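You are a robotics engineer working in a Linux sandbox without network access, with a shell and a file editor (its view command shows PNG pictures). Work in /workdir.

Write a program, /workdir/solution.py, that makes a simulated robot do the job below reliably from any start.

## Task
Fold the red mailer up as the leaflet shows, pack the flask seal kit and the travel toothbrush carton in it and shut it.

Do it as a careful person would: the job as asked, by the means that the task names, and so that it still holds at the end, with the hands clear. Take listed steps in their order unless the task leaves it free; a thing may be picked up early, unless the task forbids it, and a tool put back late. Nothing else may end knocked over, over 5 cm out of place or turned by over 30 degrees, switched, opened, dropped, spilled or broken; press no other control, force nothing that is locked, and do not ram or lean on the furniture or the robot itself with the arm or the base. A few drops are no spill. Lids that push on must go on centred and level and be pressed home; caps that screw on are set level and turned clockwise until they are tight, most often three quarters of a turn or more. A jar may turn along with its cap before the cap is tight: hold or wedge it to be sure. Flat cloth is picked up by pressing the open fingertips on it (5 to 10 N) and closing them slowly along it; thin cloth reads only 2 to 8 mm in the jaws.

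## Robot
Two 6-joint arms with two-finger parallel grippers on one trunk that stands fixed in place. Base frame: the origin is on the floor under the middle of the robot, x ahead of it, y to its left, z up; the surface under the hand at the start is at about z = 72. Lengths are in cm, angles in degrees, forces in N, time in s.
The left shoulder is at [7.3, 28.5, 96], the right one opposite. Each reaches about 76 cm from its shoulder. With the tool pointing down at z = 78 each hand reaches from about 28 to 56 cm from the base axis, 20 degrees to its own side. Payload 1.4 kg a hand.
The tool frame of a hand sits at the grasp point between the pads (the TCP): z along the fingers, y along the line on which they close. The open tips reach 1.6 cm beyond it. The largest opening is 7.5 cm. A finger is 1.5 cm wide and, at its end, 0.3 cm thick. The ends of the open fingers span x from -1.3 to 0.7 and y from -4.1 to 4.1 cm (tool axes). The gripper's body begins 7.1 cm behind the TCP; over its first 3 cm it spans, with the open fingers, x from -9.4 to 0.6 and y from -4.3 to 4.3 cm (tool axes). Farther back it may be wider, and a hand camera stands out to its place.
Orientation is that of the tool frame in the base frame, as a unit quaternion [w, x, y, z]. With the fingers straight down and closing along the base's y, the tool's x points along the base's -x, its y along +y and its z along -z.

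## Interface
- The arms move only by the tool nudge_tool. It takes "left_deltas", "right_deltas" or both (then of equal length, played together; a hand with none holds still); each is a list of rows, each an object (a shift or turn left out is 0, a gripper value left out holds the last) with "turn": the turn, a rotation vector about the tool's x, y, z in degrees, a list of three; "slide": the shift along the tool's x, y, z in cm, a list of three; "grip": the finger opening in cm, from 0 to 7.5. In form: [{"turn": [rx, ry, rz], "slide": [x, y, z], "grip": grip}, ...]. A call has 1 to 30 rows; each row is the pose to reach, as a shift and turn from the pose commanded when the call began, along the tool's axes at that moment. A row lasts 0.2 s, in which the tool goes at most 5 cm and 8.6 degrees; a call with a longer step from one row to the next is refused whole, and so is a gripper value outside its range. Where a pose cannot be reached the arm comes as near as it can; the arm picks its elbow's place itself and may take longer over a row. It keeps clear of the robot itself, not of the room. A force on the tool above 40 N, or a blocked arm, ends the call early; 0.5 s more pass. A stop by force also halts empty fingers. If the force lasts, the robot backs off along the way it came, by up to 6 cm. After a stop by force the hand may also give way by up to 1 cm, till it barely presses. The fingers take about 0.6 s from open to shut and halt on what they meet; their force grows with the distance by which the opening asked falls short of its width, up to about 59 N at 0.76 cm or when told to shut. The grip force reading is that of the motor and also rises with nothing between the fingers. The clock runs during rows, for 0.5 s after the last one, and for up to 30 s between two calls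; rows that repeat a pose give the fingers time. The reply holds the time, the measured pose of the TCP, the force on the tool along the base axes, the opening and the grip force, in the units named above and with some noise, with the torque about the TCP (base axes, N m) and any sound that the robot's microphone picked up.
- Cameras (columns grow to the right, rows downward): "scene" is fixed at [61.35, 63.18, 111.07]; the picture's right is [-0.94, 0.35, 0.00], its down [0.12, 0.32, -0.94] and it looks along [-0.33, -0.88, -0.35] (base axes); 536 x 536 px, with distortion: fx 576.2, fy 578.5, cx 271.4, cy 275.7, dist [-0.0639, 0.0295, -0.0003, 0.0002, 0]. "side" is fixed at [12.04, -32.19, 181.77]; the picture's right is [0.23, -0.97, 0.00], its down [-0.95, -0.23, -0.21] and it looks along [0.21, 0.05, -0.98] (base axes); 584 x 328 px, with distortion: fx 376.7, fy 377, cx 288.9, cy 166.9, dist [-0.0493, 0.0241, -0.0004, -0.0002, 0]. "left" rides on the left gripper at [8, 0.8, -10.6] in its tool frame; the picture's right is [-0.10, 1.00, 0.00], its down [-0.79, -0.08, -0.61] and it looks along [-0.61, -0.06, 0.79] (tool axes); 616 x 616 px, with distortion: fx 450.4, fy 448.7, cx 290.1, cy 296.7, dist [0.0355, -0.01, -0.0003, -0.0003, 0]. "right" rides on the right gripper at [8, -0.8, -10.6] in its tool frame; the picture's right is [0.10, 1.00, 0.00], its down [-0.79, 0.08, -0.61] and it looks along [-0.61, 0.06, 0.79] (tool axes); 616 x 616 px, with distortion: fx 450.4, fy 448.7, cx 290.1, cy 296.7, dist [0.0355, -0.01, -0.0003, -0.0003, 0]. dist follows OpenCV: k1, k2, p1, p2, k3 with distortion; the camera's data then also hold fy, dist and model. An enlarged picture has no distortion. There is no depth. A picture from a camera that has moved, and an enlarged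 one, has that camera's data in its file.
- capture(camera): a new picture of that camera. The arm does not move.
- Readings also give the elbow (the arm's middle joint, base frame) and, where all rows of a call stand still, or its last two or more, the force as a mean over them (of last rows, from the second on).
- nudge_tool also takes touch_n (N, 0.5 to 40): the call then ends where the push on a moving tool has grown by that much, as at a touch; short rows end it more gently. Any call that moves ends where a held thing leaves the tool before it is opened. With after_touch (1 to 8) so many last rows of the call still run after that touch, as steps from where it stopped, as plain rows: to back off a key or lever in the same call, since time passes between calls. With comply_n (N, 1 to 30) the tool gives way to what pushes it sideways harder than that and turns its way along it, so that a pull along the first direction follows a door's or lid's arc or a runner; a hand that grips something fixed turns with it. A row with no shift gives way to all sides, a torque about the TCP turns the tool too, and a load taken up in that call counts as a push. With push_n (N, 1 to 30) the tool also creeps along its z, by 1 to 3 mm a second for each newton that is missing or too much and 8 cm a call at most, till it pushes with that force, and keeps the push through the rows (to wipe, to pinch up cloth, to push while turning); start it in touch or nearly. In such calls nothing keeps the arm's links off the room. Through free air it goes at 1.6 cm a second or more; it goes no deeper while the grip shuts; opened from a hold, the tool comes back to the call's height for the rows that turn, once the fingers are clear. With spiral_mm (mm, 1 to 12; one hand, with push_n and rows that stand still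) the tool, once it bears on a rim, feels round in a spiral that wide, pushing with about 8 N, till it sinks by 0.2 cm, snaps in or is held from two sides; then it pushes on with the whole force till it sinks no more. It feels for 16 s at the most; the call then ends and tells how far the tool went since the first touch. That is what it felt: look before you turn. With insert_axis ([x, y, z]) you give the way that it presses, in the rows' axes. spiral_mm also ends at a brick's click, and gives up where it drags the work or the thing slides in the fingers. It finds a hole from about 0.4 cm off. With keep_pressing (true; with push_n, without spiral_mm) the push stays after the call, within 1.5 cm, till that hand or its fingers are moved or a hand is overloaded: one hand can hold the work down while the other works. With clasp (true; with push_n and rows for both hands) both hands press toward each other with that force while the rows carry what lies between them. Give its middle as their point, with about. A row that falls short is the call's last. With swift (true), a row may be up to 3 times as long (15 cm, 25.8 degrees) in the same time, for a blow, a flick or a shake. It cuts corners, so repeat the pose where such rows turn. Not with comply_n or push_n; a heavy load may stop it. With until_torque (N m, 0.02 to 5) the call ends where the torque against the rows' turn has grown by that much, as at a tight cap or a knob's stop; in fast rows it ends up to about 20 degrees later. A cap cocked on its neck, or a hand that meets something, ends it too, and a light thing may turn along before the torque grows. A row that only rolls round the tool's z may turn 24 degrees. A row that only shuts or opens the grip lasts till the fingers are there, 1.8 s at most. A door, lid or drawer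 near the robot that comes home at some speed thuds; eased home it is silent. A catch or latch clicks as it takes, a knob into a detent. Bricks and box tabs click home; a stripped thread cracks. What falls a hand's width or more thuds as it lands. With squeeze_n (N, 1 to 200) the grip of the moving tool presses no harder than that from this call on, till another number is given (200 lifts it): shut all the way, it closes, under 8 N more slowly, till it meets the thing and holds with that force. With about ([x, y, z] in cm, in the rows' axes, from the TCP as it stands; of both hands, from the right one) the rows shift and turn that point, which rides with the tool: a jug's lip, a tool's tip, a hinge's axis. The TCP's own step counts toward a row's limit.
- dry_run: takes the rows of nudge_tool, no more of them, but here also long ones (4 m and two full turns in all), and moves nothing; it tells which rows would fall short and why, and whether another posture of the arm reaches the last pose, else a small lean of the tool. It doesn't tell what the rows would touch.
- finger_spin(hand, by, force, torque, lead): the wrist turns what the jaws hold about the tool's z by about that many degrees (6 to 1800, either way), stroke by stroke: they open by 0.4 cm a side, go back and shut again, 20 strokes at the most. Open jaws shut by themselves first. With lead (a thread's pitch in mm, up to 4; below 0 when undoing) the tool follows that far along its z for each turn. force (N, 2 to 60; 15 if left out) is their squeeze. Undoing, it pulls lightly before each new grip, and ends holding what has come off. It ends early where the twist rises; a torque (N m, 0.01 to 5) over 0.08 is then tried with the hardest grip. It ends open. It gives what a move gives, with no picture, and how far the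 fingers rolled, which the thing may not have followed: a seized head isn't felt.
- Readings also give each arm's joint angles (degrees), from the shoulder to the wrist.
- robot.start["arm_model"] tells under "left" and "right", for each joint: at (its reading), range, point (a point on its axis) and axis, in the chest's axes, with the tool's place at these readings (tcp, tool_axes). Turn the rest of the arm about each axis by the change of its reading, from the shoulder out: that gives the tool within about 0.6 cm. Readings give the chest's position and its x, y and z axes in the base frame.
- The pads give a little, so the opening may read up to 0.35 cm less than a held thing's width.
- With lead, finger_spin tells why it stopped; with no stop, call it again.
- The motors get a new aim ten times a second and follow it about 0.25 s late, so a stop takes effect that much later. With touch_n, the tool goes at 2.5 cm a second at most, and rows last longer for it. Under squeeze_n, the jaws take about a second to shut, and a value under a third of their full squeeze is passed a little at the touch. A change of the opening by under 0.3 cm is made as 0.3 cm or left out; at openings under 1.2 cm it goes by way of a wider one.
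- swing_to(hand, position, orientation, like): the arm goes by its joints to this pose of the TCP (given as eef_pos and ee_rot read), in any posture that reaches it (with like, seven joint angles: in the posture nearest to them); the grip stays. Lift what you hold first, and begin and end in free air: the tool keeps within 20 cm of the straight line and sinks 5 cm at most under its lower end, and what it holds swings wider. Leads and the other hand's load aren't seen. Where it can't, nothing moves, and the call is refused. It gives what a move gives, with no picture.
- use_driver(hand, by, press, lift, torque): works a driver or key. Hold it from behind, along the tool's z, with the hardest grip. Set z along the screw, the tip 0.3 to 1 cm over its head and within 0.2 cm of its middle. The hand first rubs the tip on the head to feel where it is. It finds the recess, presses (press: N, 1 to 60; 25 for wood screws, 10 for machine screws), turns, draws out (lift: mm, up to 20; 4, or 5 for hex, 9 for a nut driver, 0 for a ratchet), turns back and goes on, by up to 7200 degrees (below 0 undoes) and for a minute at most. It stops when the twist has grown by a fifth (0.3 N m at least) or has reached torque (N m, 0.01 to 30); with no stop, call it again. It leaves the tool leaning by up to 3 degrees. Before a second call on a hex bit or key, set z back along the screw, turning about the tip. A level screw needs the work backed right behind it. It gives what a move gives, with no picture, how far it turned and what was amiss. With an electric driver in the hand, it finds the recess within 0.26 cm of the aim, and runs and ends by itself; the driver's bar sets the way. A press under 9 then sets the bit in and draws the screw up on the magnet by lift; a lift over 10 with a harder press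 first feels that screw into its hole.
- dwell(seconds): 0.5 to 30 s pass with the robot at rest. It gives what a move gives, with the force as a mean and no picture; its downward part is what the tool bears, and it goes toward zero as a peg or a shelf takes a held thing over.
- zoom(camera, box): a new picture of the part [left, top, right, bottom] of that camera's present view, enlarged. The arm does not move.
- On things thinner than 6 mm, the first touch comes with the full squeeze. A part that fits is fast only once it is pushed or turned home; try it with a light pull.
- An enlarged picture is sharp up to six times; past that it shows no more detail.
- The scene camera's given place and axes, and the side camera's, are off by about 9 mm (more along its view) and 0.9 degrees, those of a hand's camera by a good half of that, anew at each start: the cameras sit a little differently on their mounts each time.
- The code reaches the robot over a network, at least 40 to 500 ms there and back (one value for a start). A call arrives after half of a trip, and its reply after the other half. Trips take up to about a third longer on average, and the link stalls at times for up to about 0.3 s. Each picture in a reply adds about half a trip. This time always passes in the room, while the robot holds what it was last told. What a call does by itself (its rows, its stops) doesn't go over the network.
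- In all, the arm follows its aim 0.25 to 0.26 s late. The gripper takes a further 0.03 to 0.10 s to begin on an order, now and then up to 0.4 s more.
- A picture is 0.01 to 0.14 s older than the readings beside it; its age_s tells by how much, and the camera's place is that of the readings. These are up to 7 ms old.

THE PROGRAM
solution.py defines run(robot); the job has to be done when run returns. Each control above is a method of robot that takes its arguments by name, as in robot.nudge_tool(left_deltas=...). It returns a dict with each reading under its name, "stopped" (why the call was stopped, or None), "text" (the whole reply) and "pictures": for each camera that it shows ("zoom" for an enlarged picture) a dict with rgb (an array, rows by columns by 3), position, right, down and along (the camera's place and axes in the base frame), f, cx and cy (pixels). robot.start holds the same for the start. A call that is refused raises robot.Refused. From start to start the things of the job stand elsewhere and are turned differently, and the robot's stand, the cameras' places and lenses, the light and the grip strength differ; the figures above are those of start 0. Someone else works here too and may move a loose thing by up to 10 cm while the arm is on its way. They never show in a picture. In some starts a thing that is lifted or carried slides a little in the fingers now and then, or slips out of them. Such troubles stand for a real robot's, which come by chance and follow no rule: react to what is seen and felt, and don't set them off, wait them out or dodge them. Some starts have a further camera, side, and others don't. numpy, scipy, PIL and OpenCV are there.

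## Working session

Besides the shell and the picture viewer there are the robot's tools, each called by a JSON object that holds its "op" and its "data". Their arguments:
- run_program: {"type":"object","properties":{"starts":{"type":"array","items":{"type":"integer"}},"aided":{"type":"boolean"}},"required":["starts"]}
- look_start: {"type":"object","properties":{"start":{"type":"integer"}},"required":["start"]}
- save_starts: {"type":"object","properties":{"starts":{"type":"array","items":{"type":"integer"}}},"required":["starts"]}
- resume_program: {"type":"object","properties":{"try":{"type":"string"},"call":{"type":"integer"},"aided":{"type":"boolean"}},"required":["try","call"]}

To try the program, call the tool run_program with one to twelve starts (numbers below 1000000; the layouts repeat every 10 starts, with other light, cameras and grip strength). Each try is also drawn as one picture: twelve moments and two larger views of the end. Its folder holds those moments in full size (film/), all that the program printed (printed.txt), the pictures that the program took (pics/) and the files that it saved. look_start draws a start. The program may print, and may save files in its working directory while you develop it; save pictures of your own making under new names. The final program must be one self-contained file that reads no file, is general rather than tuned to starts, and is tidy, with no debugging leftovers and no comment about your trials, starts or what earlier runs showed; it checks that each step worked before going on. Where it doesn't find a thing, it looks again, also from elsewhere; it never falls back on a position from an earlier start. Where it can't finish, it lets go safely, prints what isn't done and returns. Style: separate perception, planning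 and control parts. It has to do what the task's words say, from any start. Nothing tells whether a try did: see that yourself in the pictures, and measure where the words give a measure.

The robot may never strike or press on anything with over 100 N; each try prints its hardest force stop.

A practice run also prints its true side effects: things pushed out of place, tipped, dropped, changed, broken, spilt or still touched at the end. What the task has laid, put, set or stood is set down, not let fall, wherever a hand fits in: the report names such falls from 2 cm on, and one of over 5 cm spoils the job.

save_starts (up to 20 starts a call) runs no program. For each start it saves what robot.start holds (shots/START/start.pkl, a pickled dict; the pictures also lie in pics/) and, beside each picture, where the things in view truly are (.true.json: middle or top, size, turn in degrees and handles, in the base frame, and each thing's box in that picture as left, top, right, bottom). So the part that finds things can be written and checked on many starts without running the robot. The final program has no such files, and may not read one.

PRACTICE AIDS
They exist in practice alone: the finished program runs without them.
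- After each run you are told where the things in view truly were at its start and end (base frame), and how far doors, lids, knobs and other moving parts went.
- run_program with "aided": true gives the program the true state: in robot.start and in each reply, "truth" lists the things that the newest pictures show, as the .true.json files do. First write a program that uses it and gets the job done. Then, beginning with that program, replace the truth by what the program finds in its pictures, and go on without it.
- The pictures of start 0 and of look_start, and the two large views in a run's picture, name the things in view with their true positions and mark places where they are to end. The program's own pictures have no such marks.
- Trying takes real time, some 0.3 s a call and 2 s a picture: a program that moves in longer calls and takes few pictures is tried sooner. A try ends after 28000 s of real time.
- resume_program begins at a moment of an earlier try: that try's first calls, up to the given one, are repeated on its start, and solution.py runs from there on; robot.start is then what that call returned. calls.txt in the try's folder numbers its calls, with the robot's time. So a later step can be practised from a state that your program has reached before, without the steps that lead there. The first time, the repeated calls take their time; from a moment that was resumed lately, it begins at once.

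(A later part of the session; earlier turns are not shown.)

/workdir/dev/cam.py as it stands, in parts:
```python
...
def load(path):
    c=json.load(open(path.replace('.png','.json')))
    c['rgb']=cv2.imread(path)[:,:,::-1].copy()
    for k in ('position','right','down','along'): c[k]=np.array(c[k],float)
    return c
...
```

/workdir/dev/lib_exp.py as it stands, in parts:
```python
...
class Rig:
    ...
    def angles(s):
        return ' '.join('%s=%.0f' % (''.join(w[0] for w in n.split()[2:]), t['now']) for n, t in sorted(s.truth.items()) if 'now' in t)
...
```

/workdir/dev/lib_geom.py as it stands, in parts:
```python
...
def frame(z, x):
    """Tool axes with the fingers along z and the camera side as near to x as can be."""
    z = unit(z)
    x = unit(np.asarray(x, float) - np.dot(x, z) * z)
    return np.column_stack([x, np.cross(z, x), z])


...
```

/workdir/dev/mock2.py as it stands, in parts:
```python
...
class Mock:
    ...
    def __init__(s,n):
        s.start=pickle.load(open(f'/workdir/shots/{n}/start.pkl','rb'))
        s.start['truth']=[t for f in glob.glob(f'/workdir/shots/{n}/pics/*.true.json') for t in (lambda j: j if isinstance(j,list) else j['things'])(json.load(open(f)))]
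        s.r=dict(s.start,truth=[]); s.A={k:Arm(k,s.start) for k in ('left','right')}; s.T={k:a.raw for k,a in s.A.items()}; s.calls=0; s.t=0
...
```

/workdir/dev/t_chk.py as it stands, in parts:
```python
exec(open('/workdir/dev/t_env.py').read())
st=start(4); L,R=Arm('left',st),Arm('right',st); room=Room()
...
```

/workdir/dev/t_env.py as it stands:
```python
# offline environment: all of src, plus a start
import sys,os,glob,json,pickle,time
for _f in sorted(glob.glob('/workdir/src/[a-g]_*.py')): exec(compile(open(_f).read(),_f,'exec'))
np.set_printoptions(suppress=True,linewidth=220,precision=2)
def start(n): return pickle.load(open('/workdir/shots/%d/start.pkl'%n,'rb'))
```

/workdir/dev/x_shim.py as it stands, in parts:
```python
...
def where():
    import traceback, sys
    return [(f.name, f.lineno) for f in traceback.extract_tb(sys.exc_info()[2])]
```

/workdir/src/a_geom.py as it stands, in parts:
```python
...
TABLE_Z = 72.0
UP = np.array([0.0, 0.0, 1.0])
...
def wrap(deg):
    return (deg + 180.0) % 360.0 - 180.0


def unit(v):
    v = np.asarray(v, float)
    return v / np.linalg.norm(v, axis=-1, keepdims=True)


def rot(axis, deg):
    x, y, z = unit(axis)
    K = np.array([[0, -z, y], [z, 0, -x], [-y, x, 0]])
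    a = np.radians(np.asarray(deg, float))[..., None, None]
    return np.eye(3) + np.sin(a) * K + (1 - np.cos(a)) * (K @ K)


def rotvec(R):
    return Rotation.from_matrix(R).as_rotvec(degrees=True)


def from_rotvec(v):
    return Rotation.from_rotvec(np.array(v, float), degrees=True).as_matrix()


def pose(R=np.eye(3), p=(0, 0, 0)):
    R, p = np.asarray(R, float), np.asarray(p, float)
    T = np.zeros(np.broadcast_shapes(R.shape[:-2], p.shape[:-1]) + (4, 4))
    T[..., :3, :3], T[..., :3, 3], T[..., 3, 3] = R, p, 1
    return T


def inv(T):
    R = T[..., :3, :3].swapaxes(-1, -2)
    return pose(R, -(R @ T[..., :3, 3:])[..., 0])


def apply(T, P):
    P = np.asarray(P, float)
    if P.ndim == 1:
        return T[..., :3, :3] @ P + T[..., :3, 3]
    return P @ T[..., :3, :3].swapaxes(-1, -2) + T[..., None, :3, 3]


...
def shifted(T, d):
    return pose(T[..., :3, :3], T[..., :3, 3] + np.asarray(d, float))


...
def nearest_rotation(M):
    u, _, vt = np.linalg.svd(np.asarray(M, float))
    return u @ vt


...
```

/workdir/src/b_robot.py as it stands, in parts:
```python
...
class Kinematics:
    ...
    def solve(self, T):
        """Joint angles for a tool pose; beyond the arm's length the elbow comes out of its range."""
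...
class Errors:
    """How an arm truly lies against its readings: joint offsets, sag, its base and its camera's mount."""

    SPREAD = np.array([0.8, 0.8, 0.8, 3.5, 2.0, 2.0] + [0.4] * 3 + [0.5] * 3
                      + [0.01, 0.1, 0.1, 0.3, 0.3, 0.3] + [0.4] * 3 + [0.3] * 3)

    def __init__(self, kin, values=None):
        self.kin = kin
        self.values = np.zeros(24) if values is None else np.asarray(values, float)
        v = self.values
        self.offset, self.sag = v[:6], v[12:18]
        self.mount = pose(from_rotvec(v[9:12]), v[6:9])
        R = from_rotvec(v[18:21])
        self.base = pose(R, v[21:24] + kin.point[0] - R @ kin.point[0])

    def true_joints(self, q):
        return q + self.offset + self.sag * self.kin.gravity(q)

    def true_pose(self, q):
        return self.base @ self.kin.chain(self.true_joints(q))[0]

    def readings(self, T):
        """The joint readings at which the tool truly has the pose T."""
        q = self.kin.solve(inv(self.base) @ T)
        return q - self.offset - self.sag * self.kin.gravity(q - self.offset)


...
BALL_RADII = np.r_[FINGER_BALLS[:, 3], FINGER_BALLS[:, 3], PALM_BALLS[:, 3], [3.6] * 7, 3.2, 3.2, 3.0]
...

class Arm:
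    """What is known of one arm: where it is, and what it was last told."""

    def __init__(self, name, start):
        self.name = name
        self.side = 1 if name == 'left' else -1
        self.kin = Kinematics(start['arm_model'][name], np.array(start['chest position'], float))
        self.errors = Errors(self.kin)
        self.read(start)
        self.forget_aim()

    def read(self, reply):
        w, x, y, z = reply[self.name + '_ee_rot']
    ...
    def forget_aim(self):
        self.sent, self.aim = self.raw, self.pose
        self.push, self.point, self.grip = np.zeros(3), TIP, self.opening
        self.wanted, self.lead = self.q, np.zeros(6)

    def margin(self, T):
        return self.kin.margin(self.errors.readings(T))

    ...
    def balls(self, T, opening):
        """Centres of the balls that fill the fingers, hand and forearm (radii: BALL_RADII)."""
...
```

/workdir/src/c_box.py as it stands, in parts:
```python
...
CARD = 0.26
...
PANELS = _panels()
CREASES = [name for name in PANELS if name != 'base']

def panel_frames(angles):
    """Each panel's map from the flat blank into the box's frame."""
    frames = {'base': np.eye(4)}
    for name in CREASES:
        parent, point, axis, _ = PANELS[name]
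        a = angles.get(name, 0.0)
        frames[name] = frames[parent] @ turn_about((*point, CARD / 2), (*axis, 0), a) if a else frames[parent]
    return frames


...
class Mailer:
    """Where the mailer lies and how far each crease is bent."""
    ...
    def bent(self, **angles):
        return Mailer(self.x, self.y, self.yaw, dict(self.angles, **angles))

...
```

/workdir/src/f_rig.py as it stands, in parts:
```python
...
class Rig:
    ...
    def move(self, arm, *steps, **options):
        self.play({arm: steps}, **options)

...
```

View /tmp/a.png

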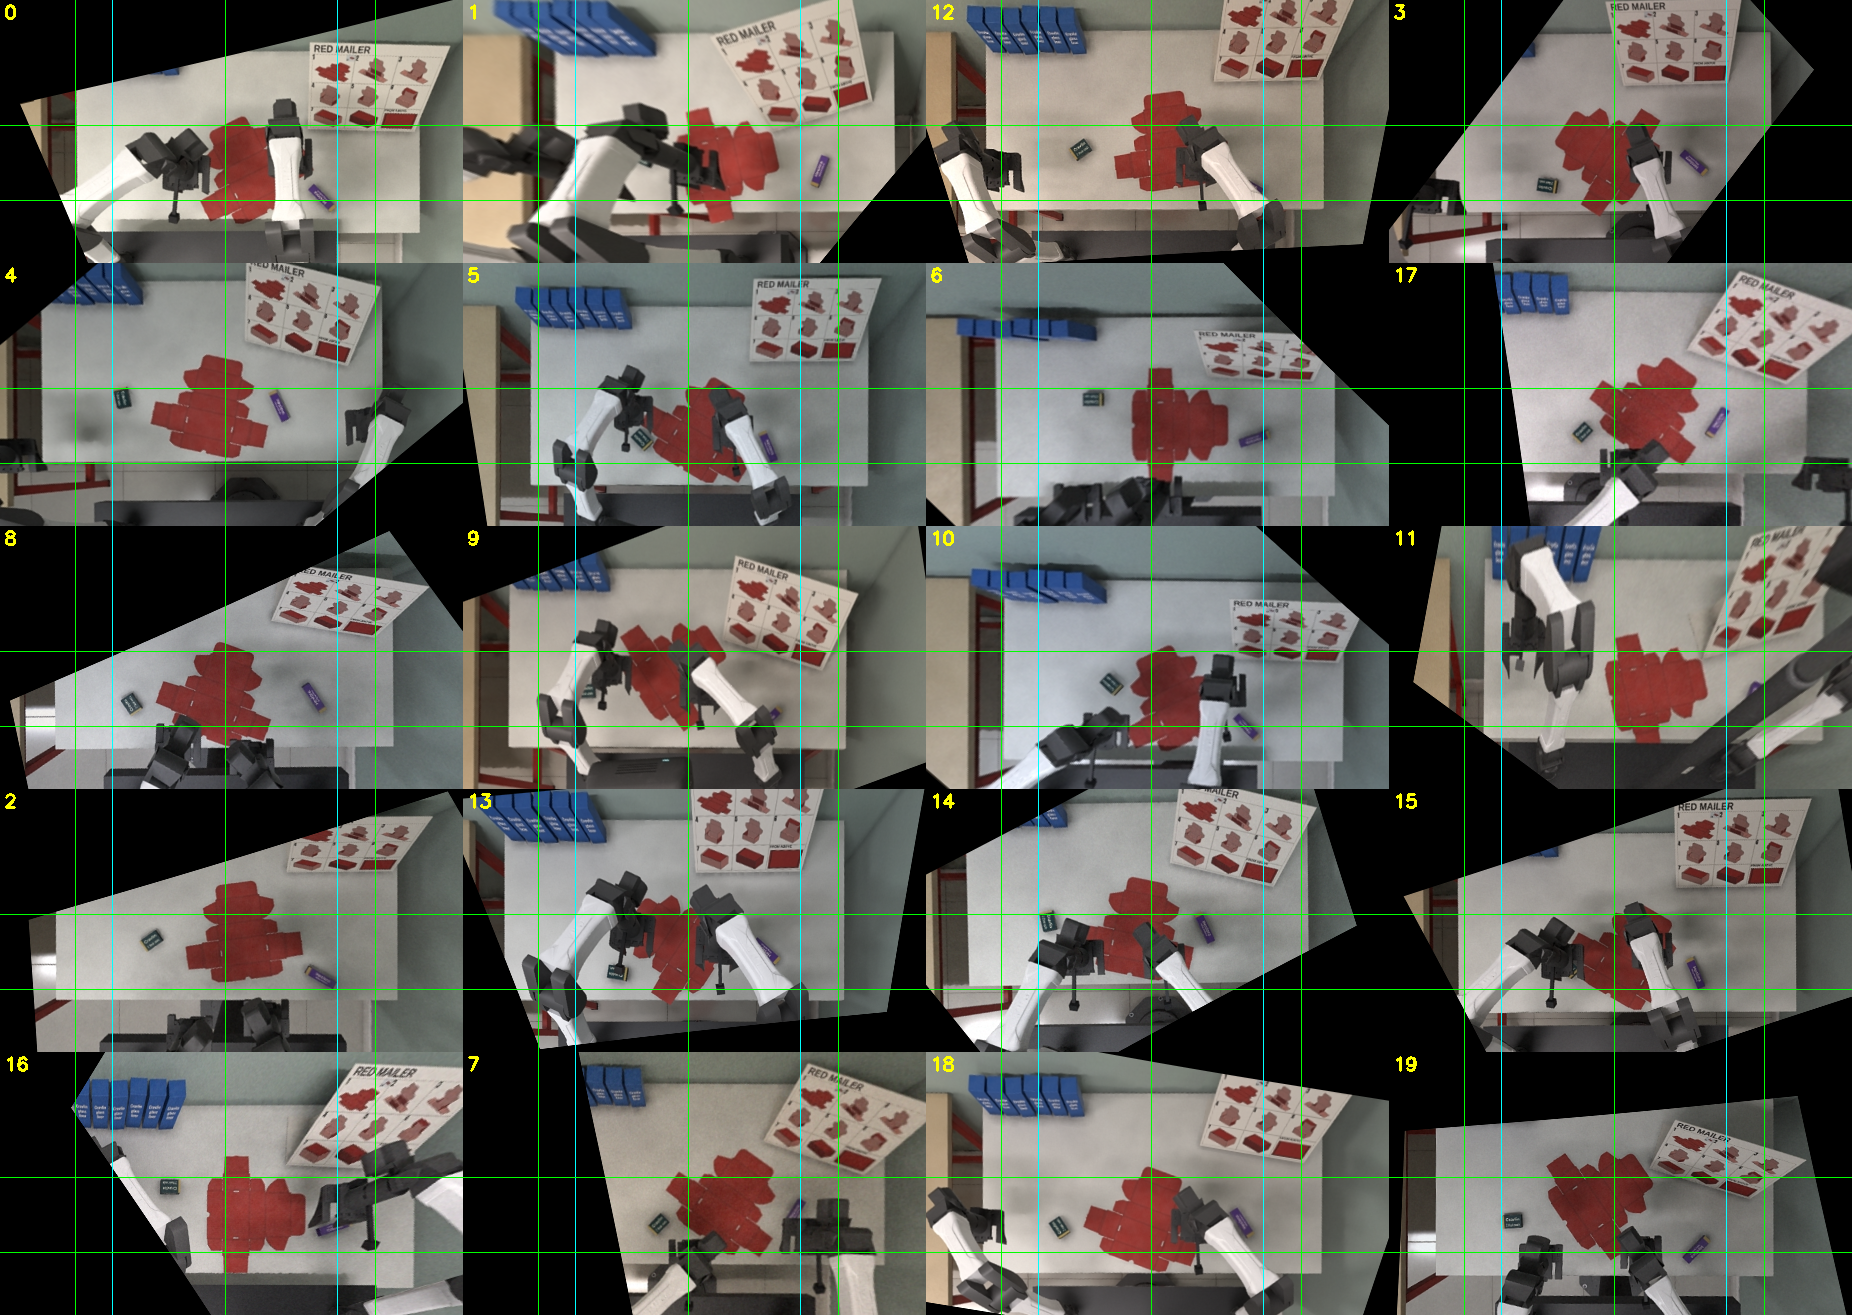

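```bash
cd /workdir; cat > src/d_see.py <<'E'


# ===========================================================================
# Perception
# ===========================================================================

def sample(image, pixels):
    """Values of an image at pixels of any shape; zero outside it."""
    flat = np.asarray(pixels, np.float32).reshape(-1, 2)
    padded = np.concatenate([flat, np.zeros((-len(flat) % 1024 + 1024, 2), np.float32)]).reshape(-1, 1024, 2)
    values = cv2.remap(np.asarray(image, np.float32), padded, None, cv2.INTER_LINEAR)
    return values.ravel()[:len(flat)].reshape(np.shape(pixels)[:-1])


def disc(radius):
    return cv2.getStructuringElement(cv2.MORPH_ELLIPSE, (2 * max(1, round(radius)) + 1,) * 2)


def opened(mask, radius):
    return cv2.morphologyEx(mask.astype(np.uint8), cv2.MORPH_OPEN, disc(radius)) > 0


def grown(mask, radius):
    return cv2.dilate(mask.astype(np.uint8), disc(radius)) > 0


class Picture:
    """A picture, sorted by colour; `pose` maps its camera's axes (right, down, along) into the base frame."""

    def __init__(self, data, arms, camera):
        self.pose = camera_pose(data)
        self.arm = next((arm for arm in arms if arm.name == camera), None)
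        if self.arm:
            self.q = self.arm.kin.solve(self.pose @ inv(self.arm.mount))
            self.pose = self.arm.camera(self.arm.errors.true_pose(self.q))
        self.f = np.array([data['f'], data.get('fy', data['f'])], float)
        self.c = np.array([data['cx'], data['cy']], float)
        self.dist = np.zeros(5) if data.get('dist') is None else np.asarray(data['dist'], float)
        self.shape = data['rgb'].shape[:2]
        self.hidden = self._behind(arms)
        self._sort(cv2.GaussianBlur(data['rgb'].astype(np.float32), (0, 0), 0.9))

    def _behind(self, arms):
        """Where the robot's own arms stand in the way."""
        mask = np.zeros(self.shape, np.uint8)
        for arm in arms:
            centres = arm.balls(arm.pose, arm.opening)
            margin = 0.55 if arm is self.arm else 1.5
            for pixel, depth, radius in zip(self.project(centres), self.depth(centres), BALL_RADII):
                if depth > radius + 2 and np.abs(pixel - self.c).max() < 1.1 * self.f[0]:
                    size = (radius + margin) * self.f[0] / depth
                    cv2.circle(mask, tuple(pixel.astype(int).tolist()), int(size), 1, -1)
        return mask > 0

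    def _sort(self, rgb):
        level = rgb.min(2)
        plain = (level > 0.62 * rgb.max(2)) & ~self.hidden
        bright = plain & (level >= np.percentile(level[plain], 50)) if plain.any() else ~plain
        r, g, b = np.moveaxis(rgb / np.maximum(np.median(rgb[bright], 0), 60), 2, 0)
        self.redness = r - 0.55 * (g + b)
        self.red = (r > 1.65 * np.maximum(g, b) + 0.02) & ~self.hidden
        self.light = (np.minimum(np.minimum(r, g), b) > 0.5) & ~self.red & ~self.hidden
        self.hues = {'green': (g > 1.2 * r + 0.02) & (b < 1.25 * g) & (b > 1.1 * r) & (g < 0.65) & ~self.hidden,
                     'purple': (b > 1.5 * g + 0.03) & (r > 1.15 * g) & (b > 1.15 * r) & ~self.hidden}

    def depth(self, points):
        return (points - self.pose[:3, 3]) @ self.pose[:3, 2]

    def scale(self, point):
        """Pixels to the centimetre at a point."""
        return self.f[0] / max(np.linalg.norm(point - self.pose[:3, 3]), 10.0)

    def project(self, points):
        Q = (points - self.pose[:3, 3]) @ self.pose[:3, :3]
        x, y = np.moveaxis(Q[..., :2] / np.maximum(Q[..., 2:], 0.5), -1, 0)
        k1, k2, p1, p2, k3 = self.dist
        r2 = np.minimum(x * x + y * y, 1.5)
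        radial = 1 + r2 * (k1 + r2 * (k2 + r2 * k3))
        return np.stack([x * radial + 2 * p1 * x * y + p2 * (r2 + 2 * x * x),
                         y * radial + 2 * p2 * x * y + p1 * (r2 + 2 * y * y)], -1) * self.f + self.c

    def on_level(self, pixels, z):
        """Where the rays through the pixels meet a level plane."""
        K = np.array([[self.f[0], 0, self.c[0]], [0, self.f[1], self.c[1]], [0, 0, 1]])
        xy = cv2.undistortPoints(np.asarray(pixels, float).reshape(-1, 1, 2), K, self.dist).reshape(-1, 2)
        rays = np.column_stack([xy, np.ones(len(xy))]) @ self.pose[:3, :3].T
        return self.pose[:3, 3] + rays * (z - self.pose[2, 3]) / np.minimum(rays[:, 2:], -1e-3)

    def paint(self, polygons):
        mask = np.zeros(self.shape, np.uint8)
        for points in polygons:
            cv2.fillPoly(mask, [np.clip(16 * self.project(points), -1e5, 1e5).astype(np.int32)], 1, shift=4)
        return mask > 0


def best_overlap(points, views, middle, reach, steps):
    """The [x, y, yaw] near `middle` at which a thing's points fall on the most evidence, and their mean evidence.

    `views` pairs pictures with images that are positive where the thing shows and negative where it does not.
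    """
    xs, ys, yaws = [m + s * np.arange(-math.ceil(r / s), math.ceil(r / s) + 1) for m, r, s in zip(middle, reach, steps)]
    places = np.array([(x, y, TABLE_Z) for x in xs for y in ys])
    scores = np.array([sum(sample(evidence, picture.project(points @ rot(UP, yaw).T + places[:, None])).mean(1)
                           for picture, evidence in views) for yaw in yaws])
    turn, place = np.unravel_index(scores.argmax(), scores.shape)
    return (*places[place, :2], yaws[turn]), scores.max()


def _rim(outline, step=0.4):
    """Points all round an outline, and its direction at each."""
    points, directions = [], []
    for a, b in zip(np.array(outline), np.roll(outline, -1, 0)):
        count = max(1, int(np.linalg.norm(b - a) / step))
        points += [(*(a + (i + 0.5) / count * (b - a)), 0) for i in range(count)]
        directions += [(*unit(b - a), 0)] * count
    return np.array(points), np.array(directions)


def _speckle(outline, step=2.0):
    """Points spread evenly over an outline's inside."""
    grid = itertools.product(np.arange(-23, 24, step), np.arange(-10.6, 28, step))
    inside = [(u, v, CARD) for u, v in grid if cv2.pointPolygonTest(np.float32(outline), (u, v), False) > 0]
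    return np.reshape(inside, (-1, 3))


RIMS = {name: _rim(panel[3]) for name, panel in PANELS.items()}
SPECKLES = {name: _speckle(panel[3]) for name, panel in PANELS.items()}


def facing(box, picture):
    """Each panel's frame, moved to that face of the card which the camera sees."""
    eye = picture.pose[:3, 3]
    return {name: shifted(F, CARD * F[:3, 2] * ((eye - F[:3, 3]) @ F[:3, 2] > CARD / 2))
            for name, F in box.frames().items()}


def silhouette(box, picture):
    return picture.paint([apply(F, np.insert(PANELS[name][3], 2, 0, 1)) for name, F in facing(box, picture).items()])


def search_mailer(box, pictures, reach, steps):
    """The mailer, bent as it is, at the place within reach where it covers the most red."""
    points = np.concatenate([apply(F, SPECKLES[name]) for name, F in panel_frames(box.angles).items()])
    views = [(p, cv2.blur(p.red - 1.0 * p.light, (5, 5))) for p in pictures]
    place, score = best_overlap(points, views, (box.x, box.y, box.yaw), reach, steps)
    return box.at(*place), score


def misfit(box, pictures):
    """The area (cm2) by which the mailer's silhouette and the red in the pictures disagree."""
    area = 0.0
    for picture in pictures:
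        model, scale = silhouette(box, picture), picture.scale(box.pose[:3, 3])
        _, labels = cv2.connectedComponents(opened(picture.red, 1).astype(np.uint8))
        attached = np.isin(labels, labels[model & (labels > 0)])
        area += opened(attached & ~model | model & picture.light, 0.3 * scale).sum() / scale ** 2
    return area


def match_edges(box, picture, reach):
    """Points of the mailer's silhouette, each paired with the nearest place across it where red ends.

    Returns the points, their panels, their distances from those places in pixels, and how the distances
    change as the points move.
    """
    frames, model = facing(box, picture), silhouette(box, picture)
    panels = np.concatenate([[name] * len(RIMS[name][0]) for name in frames])
    points = np.concatenate([apply(F, RIMS[name][0]) for name, F in frames.items()])
    along = np.concatenate([RIMS[name][1] @ F[:3, :3].T for name, F in frames.items()])
    pixels = picture.project(points)
    normals = unit(picture.project(points + 0.05 * along) - pixels + 1e-9)[:, ::-1] * (1, -1)
    beside = np.array([2.0, 0.45 * picture.scale(box.pose[:3, 3]) + 2])[:, None, None] * normals
    ahead, behind = sample(model, pixels + beside) > 0.5, sample(model, pixels - beside) > 0.5
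    keep = (ahead[0] & ~behind.any(0) | behind[0] & ~ahead.any(0)) & (picture.depth(points) > 4)
    normals[ahead[0]] *= -1
    points, panels, pixels, normals = points[keep], panels[keep], pixels[keep], normals[keep]

    offsets = np.arange(-reach - 3, reach + 4)
    lines = pixels[:, None] + offsets[:, None] * normals[:, None]
    redness, red, clear = (sample(image, lines) for image in (picture.redness, picture.red, ~picture.hidden))
    drop = redness[:, :-2] - redness[:, 2:]
    before, peak, after = drop[:, 1:-3], drop[:, 2:-2], drop[:, 3:-1]
    good = ((peak >= before) & (peak > after) & (peak > 0.035) & (red[:, :-6] > 0.5) & (red[:, 6:] < 0.5)
            & (clear[:, 6:] > 0.99))
    found = np.flatnonzero(good.any(1))
    at = np.where(good, np.abs(offsets[3:-3]), np.inf)[found].argmin(1)
    before, peak, after = before[found, at], peak[found, at], after[found, at]
    distances = offsets[3:-3][at] + 0.5 * (before - after) / (before - 2 * peak + after)
    slopes = [((picture.project(points[found] + 0.01 * e) - pixels[found]) * normals[found]).sum(1) for e in np.eye(3)]
    return points[found], panels[found], distances, np.transpose(slopes) / 0.01


def fit_mailer(expected, pictures, spreads, shake=(0.06, 0.12), reaches=(24, 16, 10, 6, 4, 3)):
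    """Fit the mailer's edges to the pictures.

    `spreads` tells how far its place, its yaw and its creases may be from what is expected, `shake` the same of
    the cameras, which are moved too. Returns the mailer and the covariance of the unknowns, the cameras' last.
    """
    creases = [name for name in spreads if name in PANELS]
    own = 3 + len(creases)
    prior = np.diag(1 / np.square([spreads['place']] * 2 + [spreads['yaw']] + [spreads[name] for name in creases]
                                  + list(np.repeat(shake, 3)) * len(pictures)))
    cameras, x, box = [picture.pose for picture in pictures], np.zeros(len(prior)), expected
    for reach in reaches:
        frames, rows, distances = box.frames(), [], []
        for i, picture in enumerate(pictures):
            points, panels, d, slopes = match_edges(box, picture, reach)
            J = np.zeros((len(d), len(x)))
            J[:, :2], J[:, 2] = slopes[:, :2], np.radians(np.cross(points - box.pose[:3, 3], slopes)[:, 2])
            for j, name in enumerate(creases):
                _, point, axis, _ = PANELS[name]
                levers = np.cross(points - apply(frames[name], (*point, CARD / 2)), slopes)
                J[:, 3 + j] = np.radians(levers @ frames[name][:3, :2] @ axis) * np.isin(panels, CARRIED[name])
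            J[:, own + 6 * i:own + 6 * i + 6] = -np.hstack(
                [slopes, np.radians(np.cross(points - picture.pose[:3, 3], slopes))])
            rows.append(J)
            distances.append(d)
        J, distances, step = np.concatenate(rows), np.concatenate(distances), np.zeros(len(x))
        for _ in range(6):
            weights = 0.25 / (max(0.7, reach / 6) ** 2 + (distances - J @ step) ** 2)
            H = J.T @ (J * weights[:, None]) + prior
            step = np.linalg.solve(H, J.T @ (weights * distances) - prior @ x)
        x += step
        box = expected.at(expected.x + x[0], expected.y + x[1], expected.yaw + x[2]).bent(
            **{name: expected.angles[name] + change for name, change in zip(creases, x[3:])})
        for picture, camera, change in zip(pictures, cameras, x[own:].reshape(-1, 6)):
            picture.pose = pose(from_rotvec(change[3:]) @ camera[:3, :3], camera[:3, 3] + change[:3])
    return box, np.linalg.inv(H)


Sighting = namedtuple('Sighting', 'arm q camera weight')


def sight_blank(picture, box):
    """Where a hand's camera stood, in the frame of the flat blank that it shows; None if that is not clear."""
    box, _ = search_mailer(box, [picture], (10, 10, 12), (1.25, 1.25, 4))
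    box, covariance = fit_mailer(box, [picture], {'place': 1e-3, 'yaw': 1e-3}, (2.0, 4.0),
                                 (40, 30, 22, 16, 10, 6, 4, 3, 3))
    covariance = covariance[3:, 3:]
    if np.diag(covariance)[:3].max() > 0.3 ** 2 or misfit(box, [picture]) > 6:
        return None
    turn = np.kron(np.eye(2), box.pose[:3, :3])
    covariance = turn.T @ covariance @ turn + np.diag(np.repeat([0.04, 0.08], 3) ** 2)
    return Sighting(picture.arm, picture.q, inv(box.pose) @ picture.pose, np.linalg.inv(np.linalg.cholesky(covariance)))


def calibrate(arms, sightings, box):
    """The errors of each arm and the blank's place that explain the sightings, and how badly each is explained."""
    count = len(Errors.SPREAD)

    def unpack(x):
        return ({arm: Errors(arm.kin, x[3 + count * i:3 + count * (i + 1)]) for i, arm in enumerate(arms)},
                box.at(*(x[:3] + (box.x, box.y, box.yaw))))

    def misses(x):
        errors, blank = unpack(x)
        result = []
        for arm in arms:
            own = [s for s in sightings if s.arm is arm]
            if own:
                C = inv(blank.pose) @ errors[arm].true_pose(np.array([s.q for s in own])) @ arm.mount @ errors[arm].mount
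                seen = np.array([s.camera for s in own])
                d = np.hstack([C[:, :3, 3] - seen[:, :3, 3], rotvec(C[:, :3, :3] @ inv(seen)[:, :3, :3])])
                result += [s.weight @ row for s, row in zip(own, d)]
        return np.array(result)

    spread = np.r_[20, 20, 40, np.tile(Errors.SPREAD, len(arms))]
    x = least_squares(lambda x: np.r_[misses(x).ravel(), x / spread], np.zeros(len(spread)), x_scale=spread,
                      loss='soft_l1', f_scale=2.5, max_nfev=40).x
    return (*unpack(x), np.sqrt(np.mean(misses(x) ** 2, 1)))
E
python3 - <<'E'
s=open('/workdir/src/b_robot.py').read()
s=s.replace('''    SPREAD = np.array([0.8, 0.8, 0.8, 3.5, 2.0, 2.0] + [0.4] * 3 + [0.5] * 3
                      + [0.01, 0.1, 0.1, 0.3, 0.3, 0.3] + [0.4] * 3 + [0.3] * 3)''','''    SPREAD = np.array([1.0, 1.0, 1.0, 3.5, 2.0, 2.0] + [0.35, 0.35, 0.7] + [0.5] * 3
                      + [0.01, 0.1, 0.1, 0.3, 0.3, 0.3] + [0.8] * 3 + [1.5, 0.4, 0.4])''')
s=s.replace('''class Arm:''','''def camera_pose(picture):
    return pose(nearest_rotation(np.column_stack([picture[axis] for axis in ('right', 'down', 'along')])),
                picture['position'])


class Arm:''')
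s=s.replace('''        self.read(start)
        self.forget_aim()
''','''        self.read(start)
        self.forget_aim()
        self.mount = inv(self.raw) @ camera_pose(start['pictures'][name])
''')
s=s.replace('''    def margin(self, T):
        return self.kin.margin(self.errors''','''    def camera(self, T):
        return T @ self.mount @ self.errors.mount

    def margin(self, T):
        return self.kin.margin(self.errors''')
open('/workdir/src/b_robot.py','w').write(s)
s=open('/workdir/src/c_box.py').read()
s=s.replace('''

def panel_frames''','''

def _carried(crease):
    """The panels that move with a crease."""
    return [crease] + [name for child in CREASES if PANELS[child][0] == crease for name in _carried(child)]


CARRIED = {name: _carried(name) for name in CREASES}


def panel_frames''')
open('/workdir/src/c_box.py','w').write(s)
E
cat > dev/t_see.py <<'E'
exec(open('/workdir/dev/t_env.py').read())
def montage(ims,n,path='/tmp/a.png',size=None,labels=None):
    h=max(i.shape[0] for i in ims); w=max(i.shape[1] for i in ims)
    if size: w,h=size
    out=[]
    for k,i in enumerate(ims):
        s=min(w/i.shape[1],h/i.shape[0]); i=cv2.resize(i,None,fx=s,fy=s,interpolation=cv2.INTER_AREA if s<1 else cv2.INTER_CUBIC)
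        o=np.zeros((h,w,3),np.uint8); o[:i.shape[0],:i.shape[1]]=i[:h,:w]
        cv2.putText(o,str(labels[k] if labels else k),(4,18),0,.6,(255,255,0),2); out.append(o)
    while len(out)%n: out.append(out[0]*0)
    cv2.imwrite(path,np.vstack([np.hstack(out[i:i+n]) for i in range(0,len(out),n)])[:,:,::-1])
def classes(p,rgb):
    im=rgb.copy(); im[p.hidden]=im[p.hidden]//2+np.uint8([0,0,70]); im[p.red]=(255,0,0); im[p.light]=im[p.light]//2+127; im[p.hues['green']]=(0,255,0); im[p.hues['purple']]=(255,0,255); return im
def wire(p,box,im,col=(0,255,0)):
    im=np.ascontiguousarray(im).copy()
    for n,F in facing(box,p).items():
        cv2.polylines(im,[np.clip(16*p.project(apply(F,np.insert(PANELS[n][3],2,0,1))),-1e5,1e5).astype(np.int32)],True,col,1,cv2.LINE_AA,4)
    return im
def truth0(n):
    return {t['name']:t for f in glob.glob(f'/workdir/shots/{n}/pics/*.true.json') for t in (lambda j: j if isinstance(j,list) else j['things'])(json.load(open(f)))}
E
cat > /tmp/t.py <<'E'
exec(open('/workdir/dev/t_see.py').read())
ims=[]
for n in range(20):
    st=start(n); arms=[Arm(k,st) for k in ('left','right')]
    P={k:Picture(v,arms,k) for k,v in st['pictures'].items()}
    t=truth0(n)['red mailer']; out=[]
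    for use in (('side','scene','left','right'),('scene','left','right')):
        t0=time.time(); b,s=search_mailer(Mailer(43,0,0),[P[k] for k in use],(15,27,175),(3,3,10)); out.append('%5.1f %5.1f %4.0f s%.2f t%.1f'%(b.x-t['centre'][0],b.y-t['centre'][1],wrap(b.yaw-t['yaw']),s,time.time()-t0))
    print(n,' | '.join(out))
    if n in (0,1,4,7,9,10): ims+=[classes(P[k],st['pictures'][k]['rgb']) for k in ('side','scene','left','right')]
montage(ims,6,size=(310,310))
E
python3 /tmp/t.py
```

```text
0   2.1   1.3    4 s2.64 t0.4 |  -0.9  -1.7    4 s2.02 t0.3
1  -1.7  -0.3   -2 s2.34 t0.4 |  -1.7  -0.3   -2 s1.79 t0.3
2   0.3  -1.9    2 s3.05 t0.4 |   0.3  -1.9    2 s2.16 t0.3
3   0.4  -1.0    3 s1.81 t0.4 |   3.4  -4.0    3 s1.34 t0.3
4   0.4  -0.1    2 s1.63 t0.4 |   0.4   2.9    2 s0.78 t0.3
5  -0.6  -2.8    1 s2.52 t0.4 |  -0.6  -2.8    1 s2.06 t0.3
6   1.3   0.1    0 s2.69 t0.4 |  -1.7   0.1    0 s1.94 t0.3
7   0.2   0.2   -5 s2.67 t0.4 |   0.2   0.2   -5 s1.92 t0.3
8   1.1   1.4    0 s2.94 t0.4 |   1.1  -1.6    0 s2.20 t0.3
9   0.2   0.4    6 s2.17 t0.5 |   0.2   0.4    6 s1.84 t0.3
10  -0.9   1.3   -6 s2.12 t0.4 |  -0.9  -1.7    4 s1.51 t0.3
11  -1.7  -0.3   -2 s1.95 t0.4 |  -1.7  -3.3   -2 s1.18 t0.3
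12   0.3   1.1    2 s1.88 t0.4 |   0.3   1.1    2 s1.49 t0.3
13   0.4   1.9    3 s2.69 t0.4 |   0.4   1.9    3 s2.26 t0.3
14   0.4  -0.1    2 s2.40 t0.4 |   0.4   2.9    2 s1.93 t0.3
15  -0.6   0.2    1 s2.48 t0.4 |  -0.6   0.2    1 s2.08 t0.3
16   1.3  -2.9    0 s2.25 t0.4 |   1.3  -2.9    0 s1.40 t0.3
17   0.2   0.2   -5 s1.84 t0.4 |  -2.8   0.2    5 s1.20 t0.3
18   1.1   1.5    0 s1.84 t0.4 |  -1.9  -1.5    0 s1.18 t0.3
19   0.2   0.4    6 s2.85 t0.4 |   0.2   0.4    6 s2.14 t0.3
```

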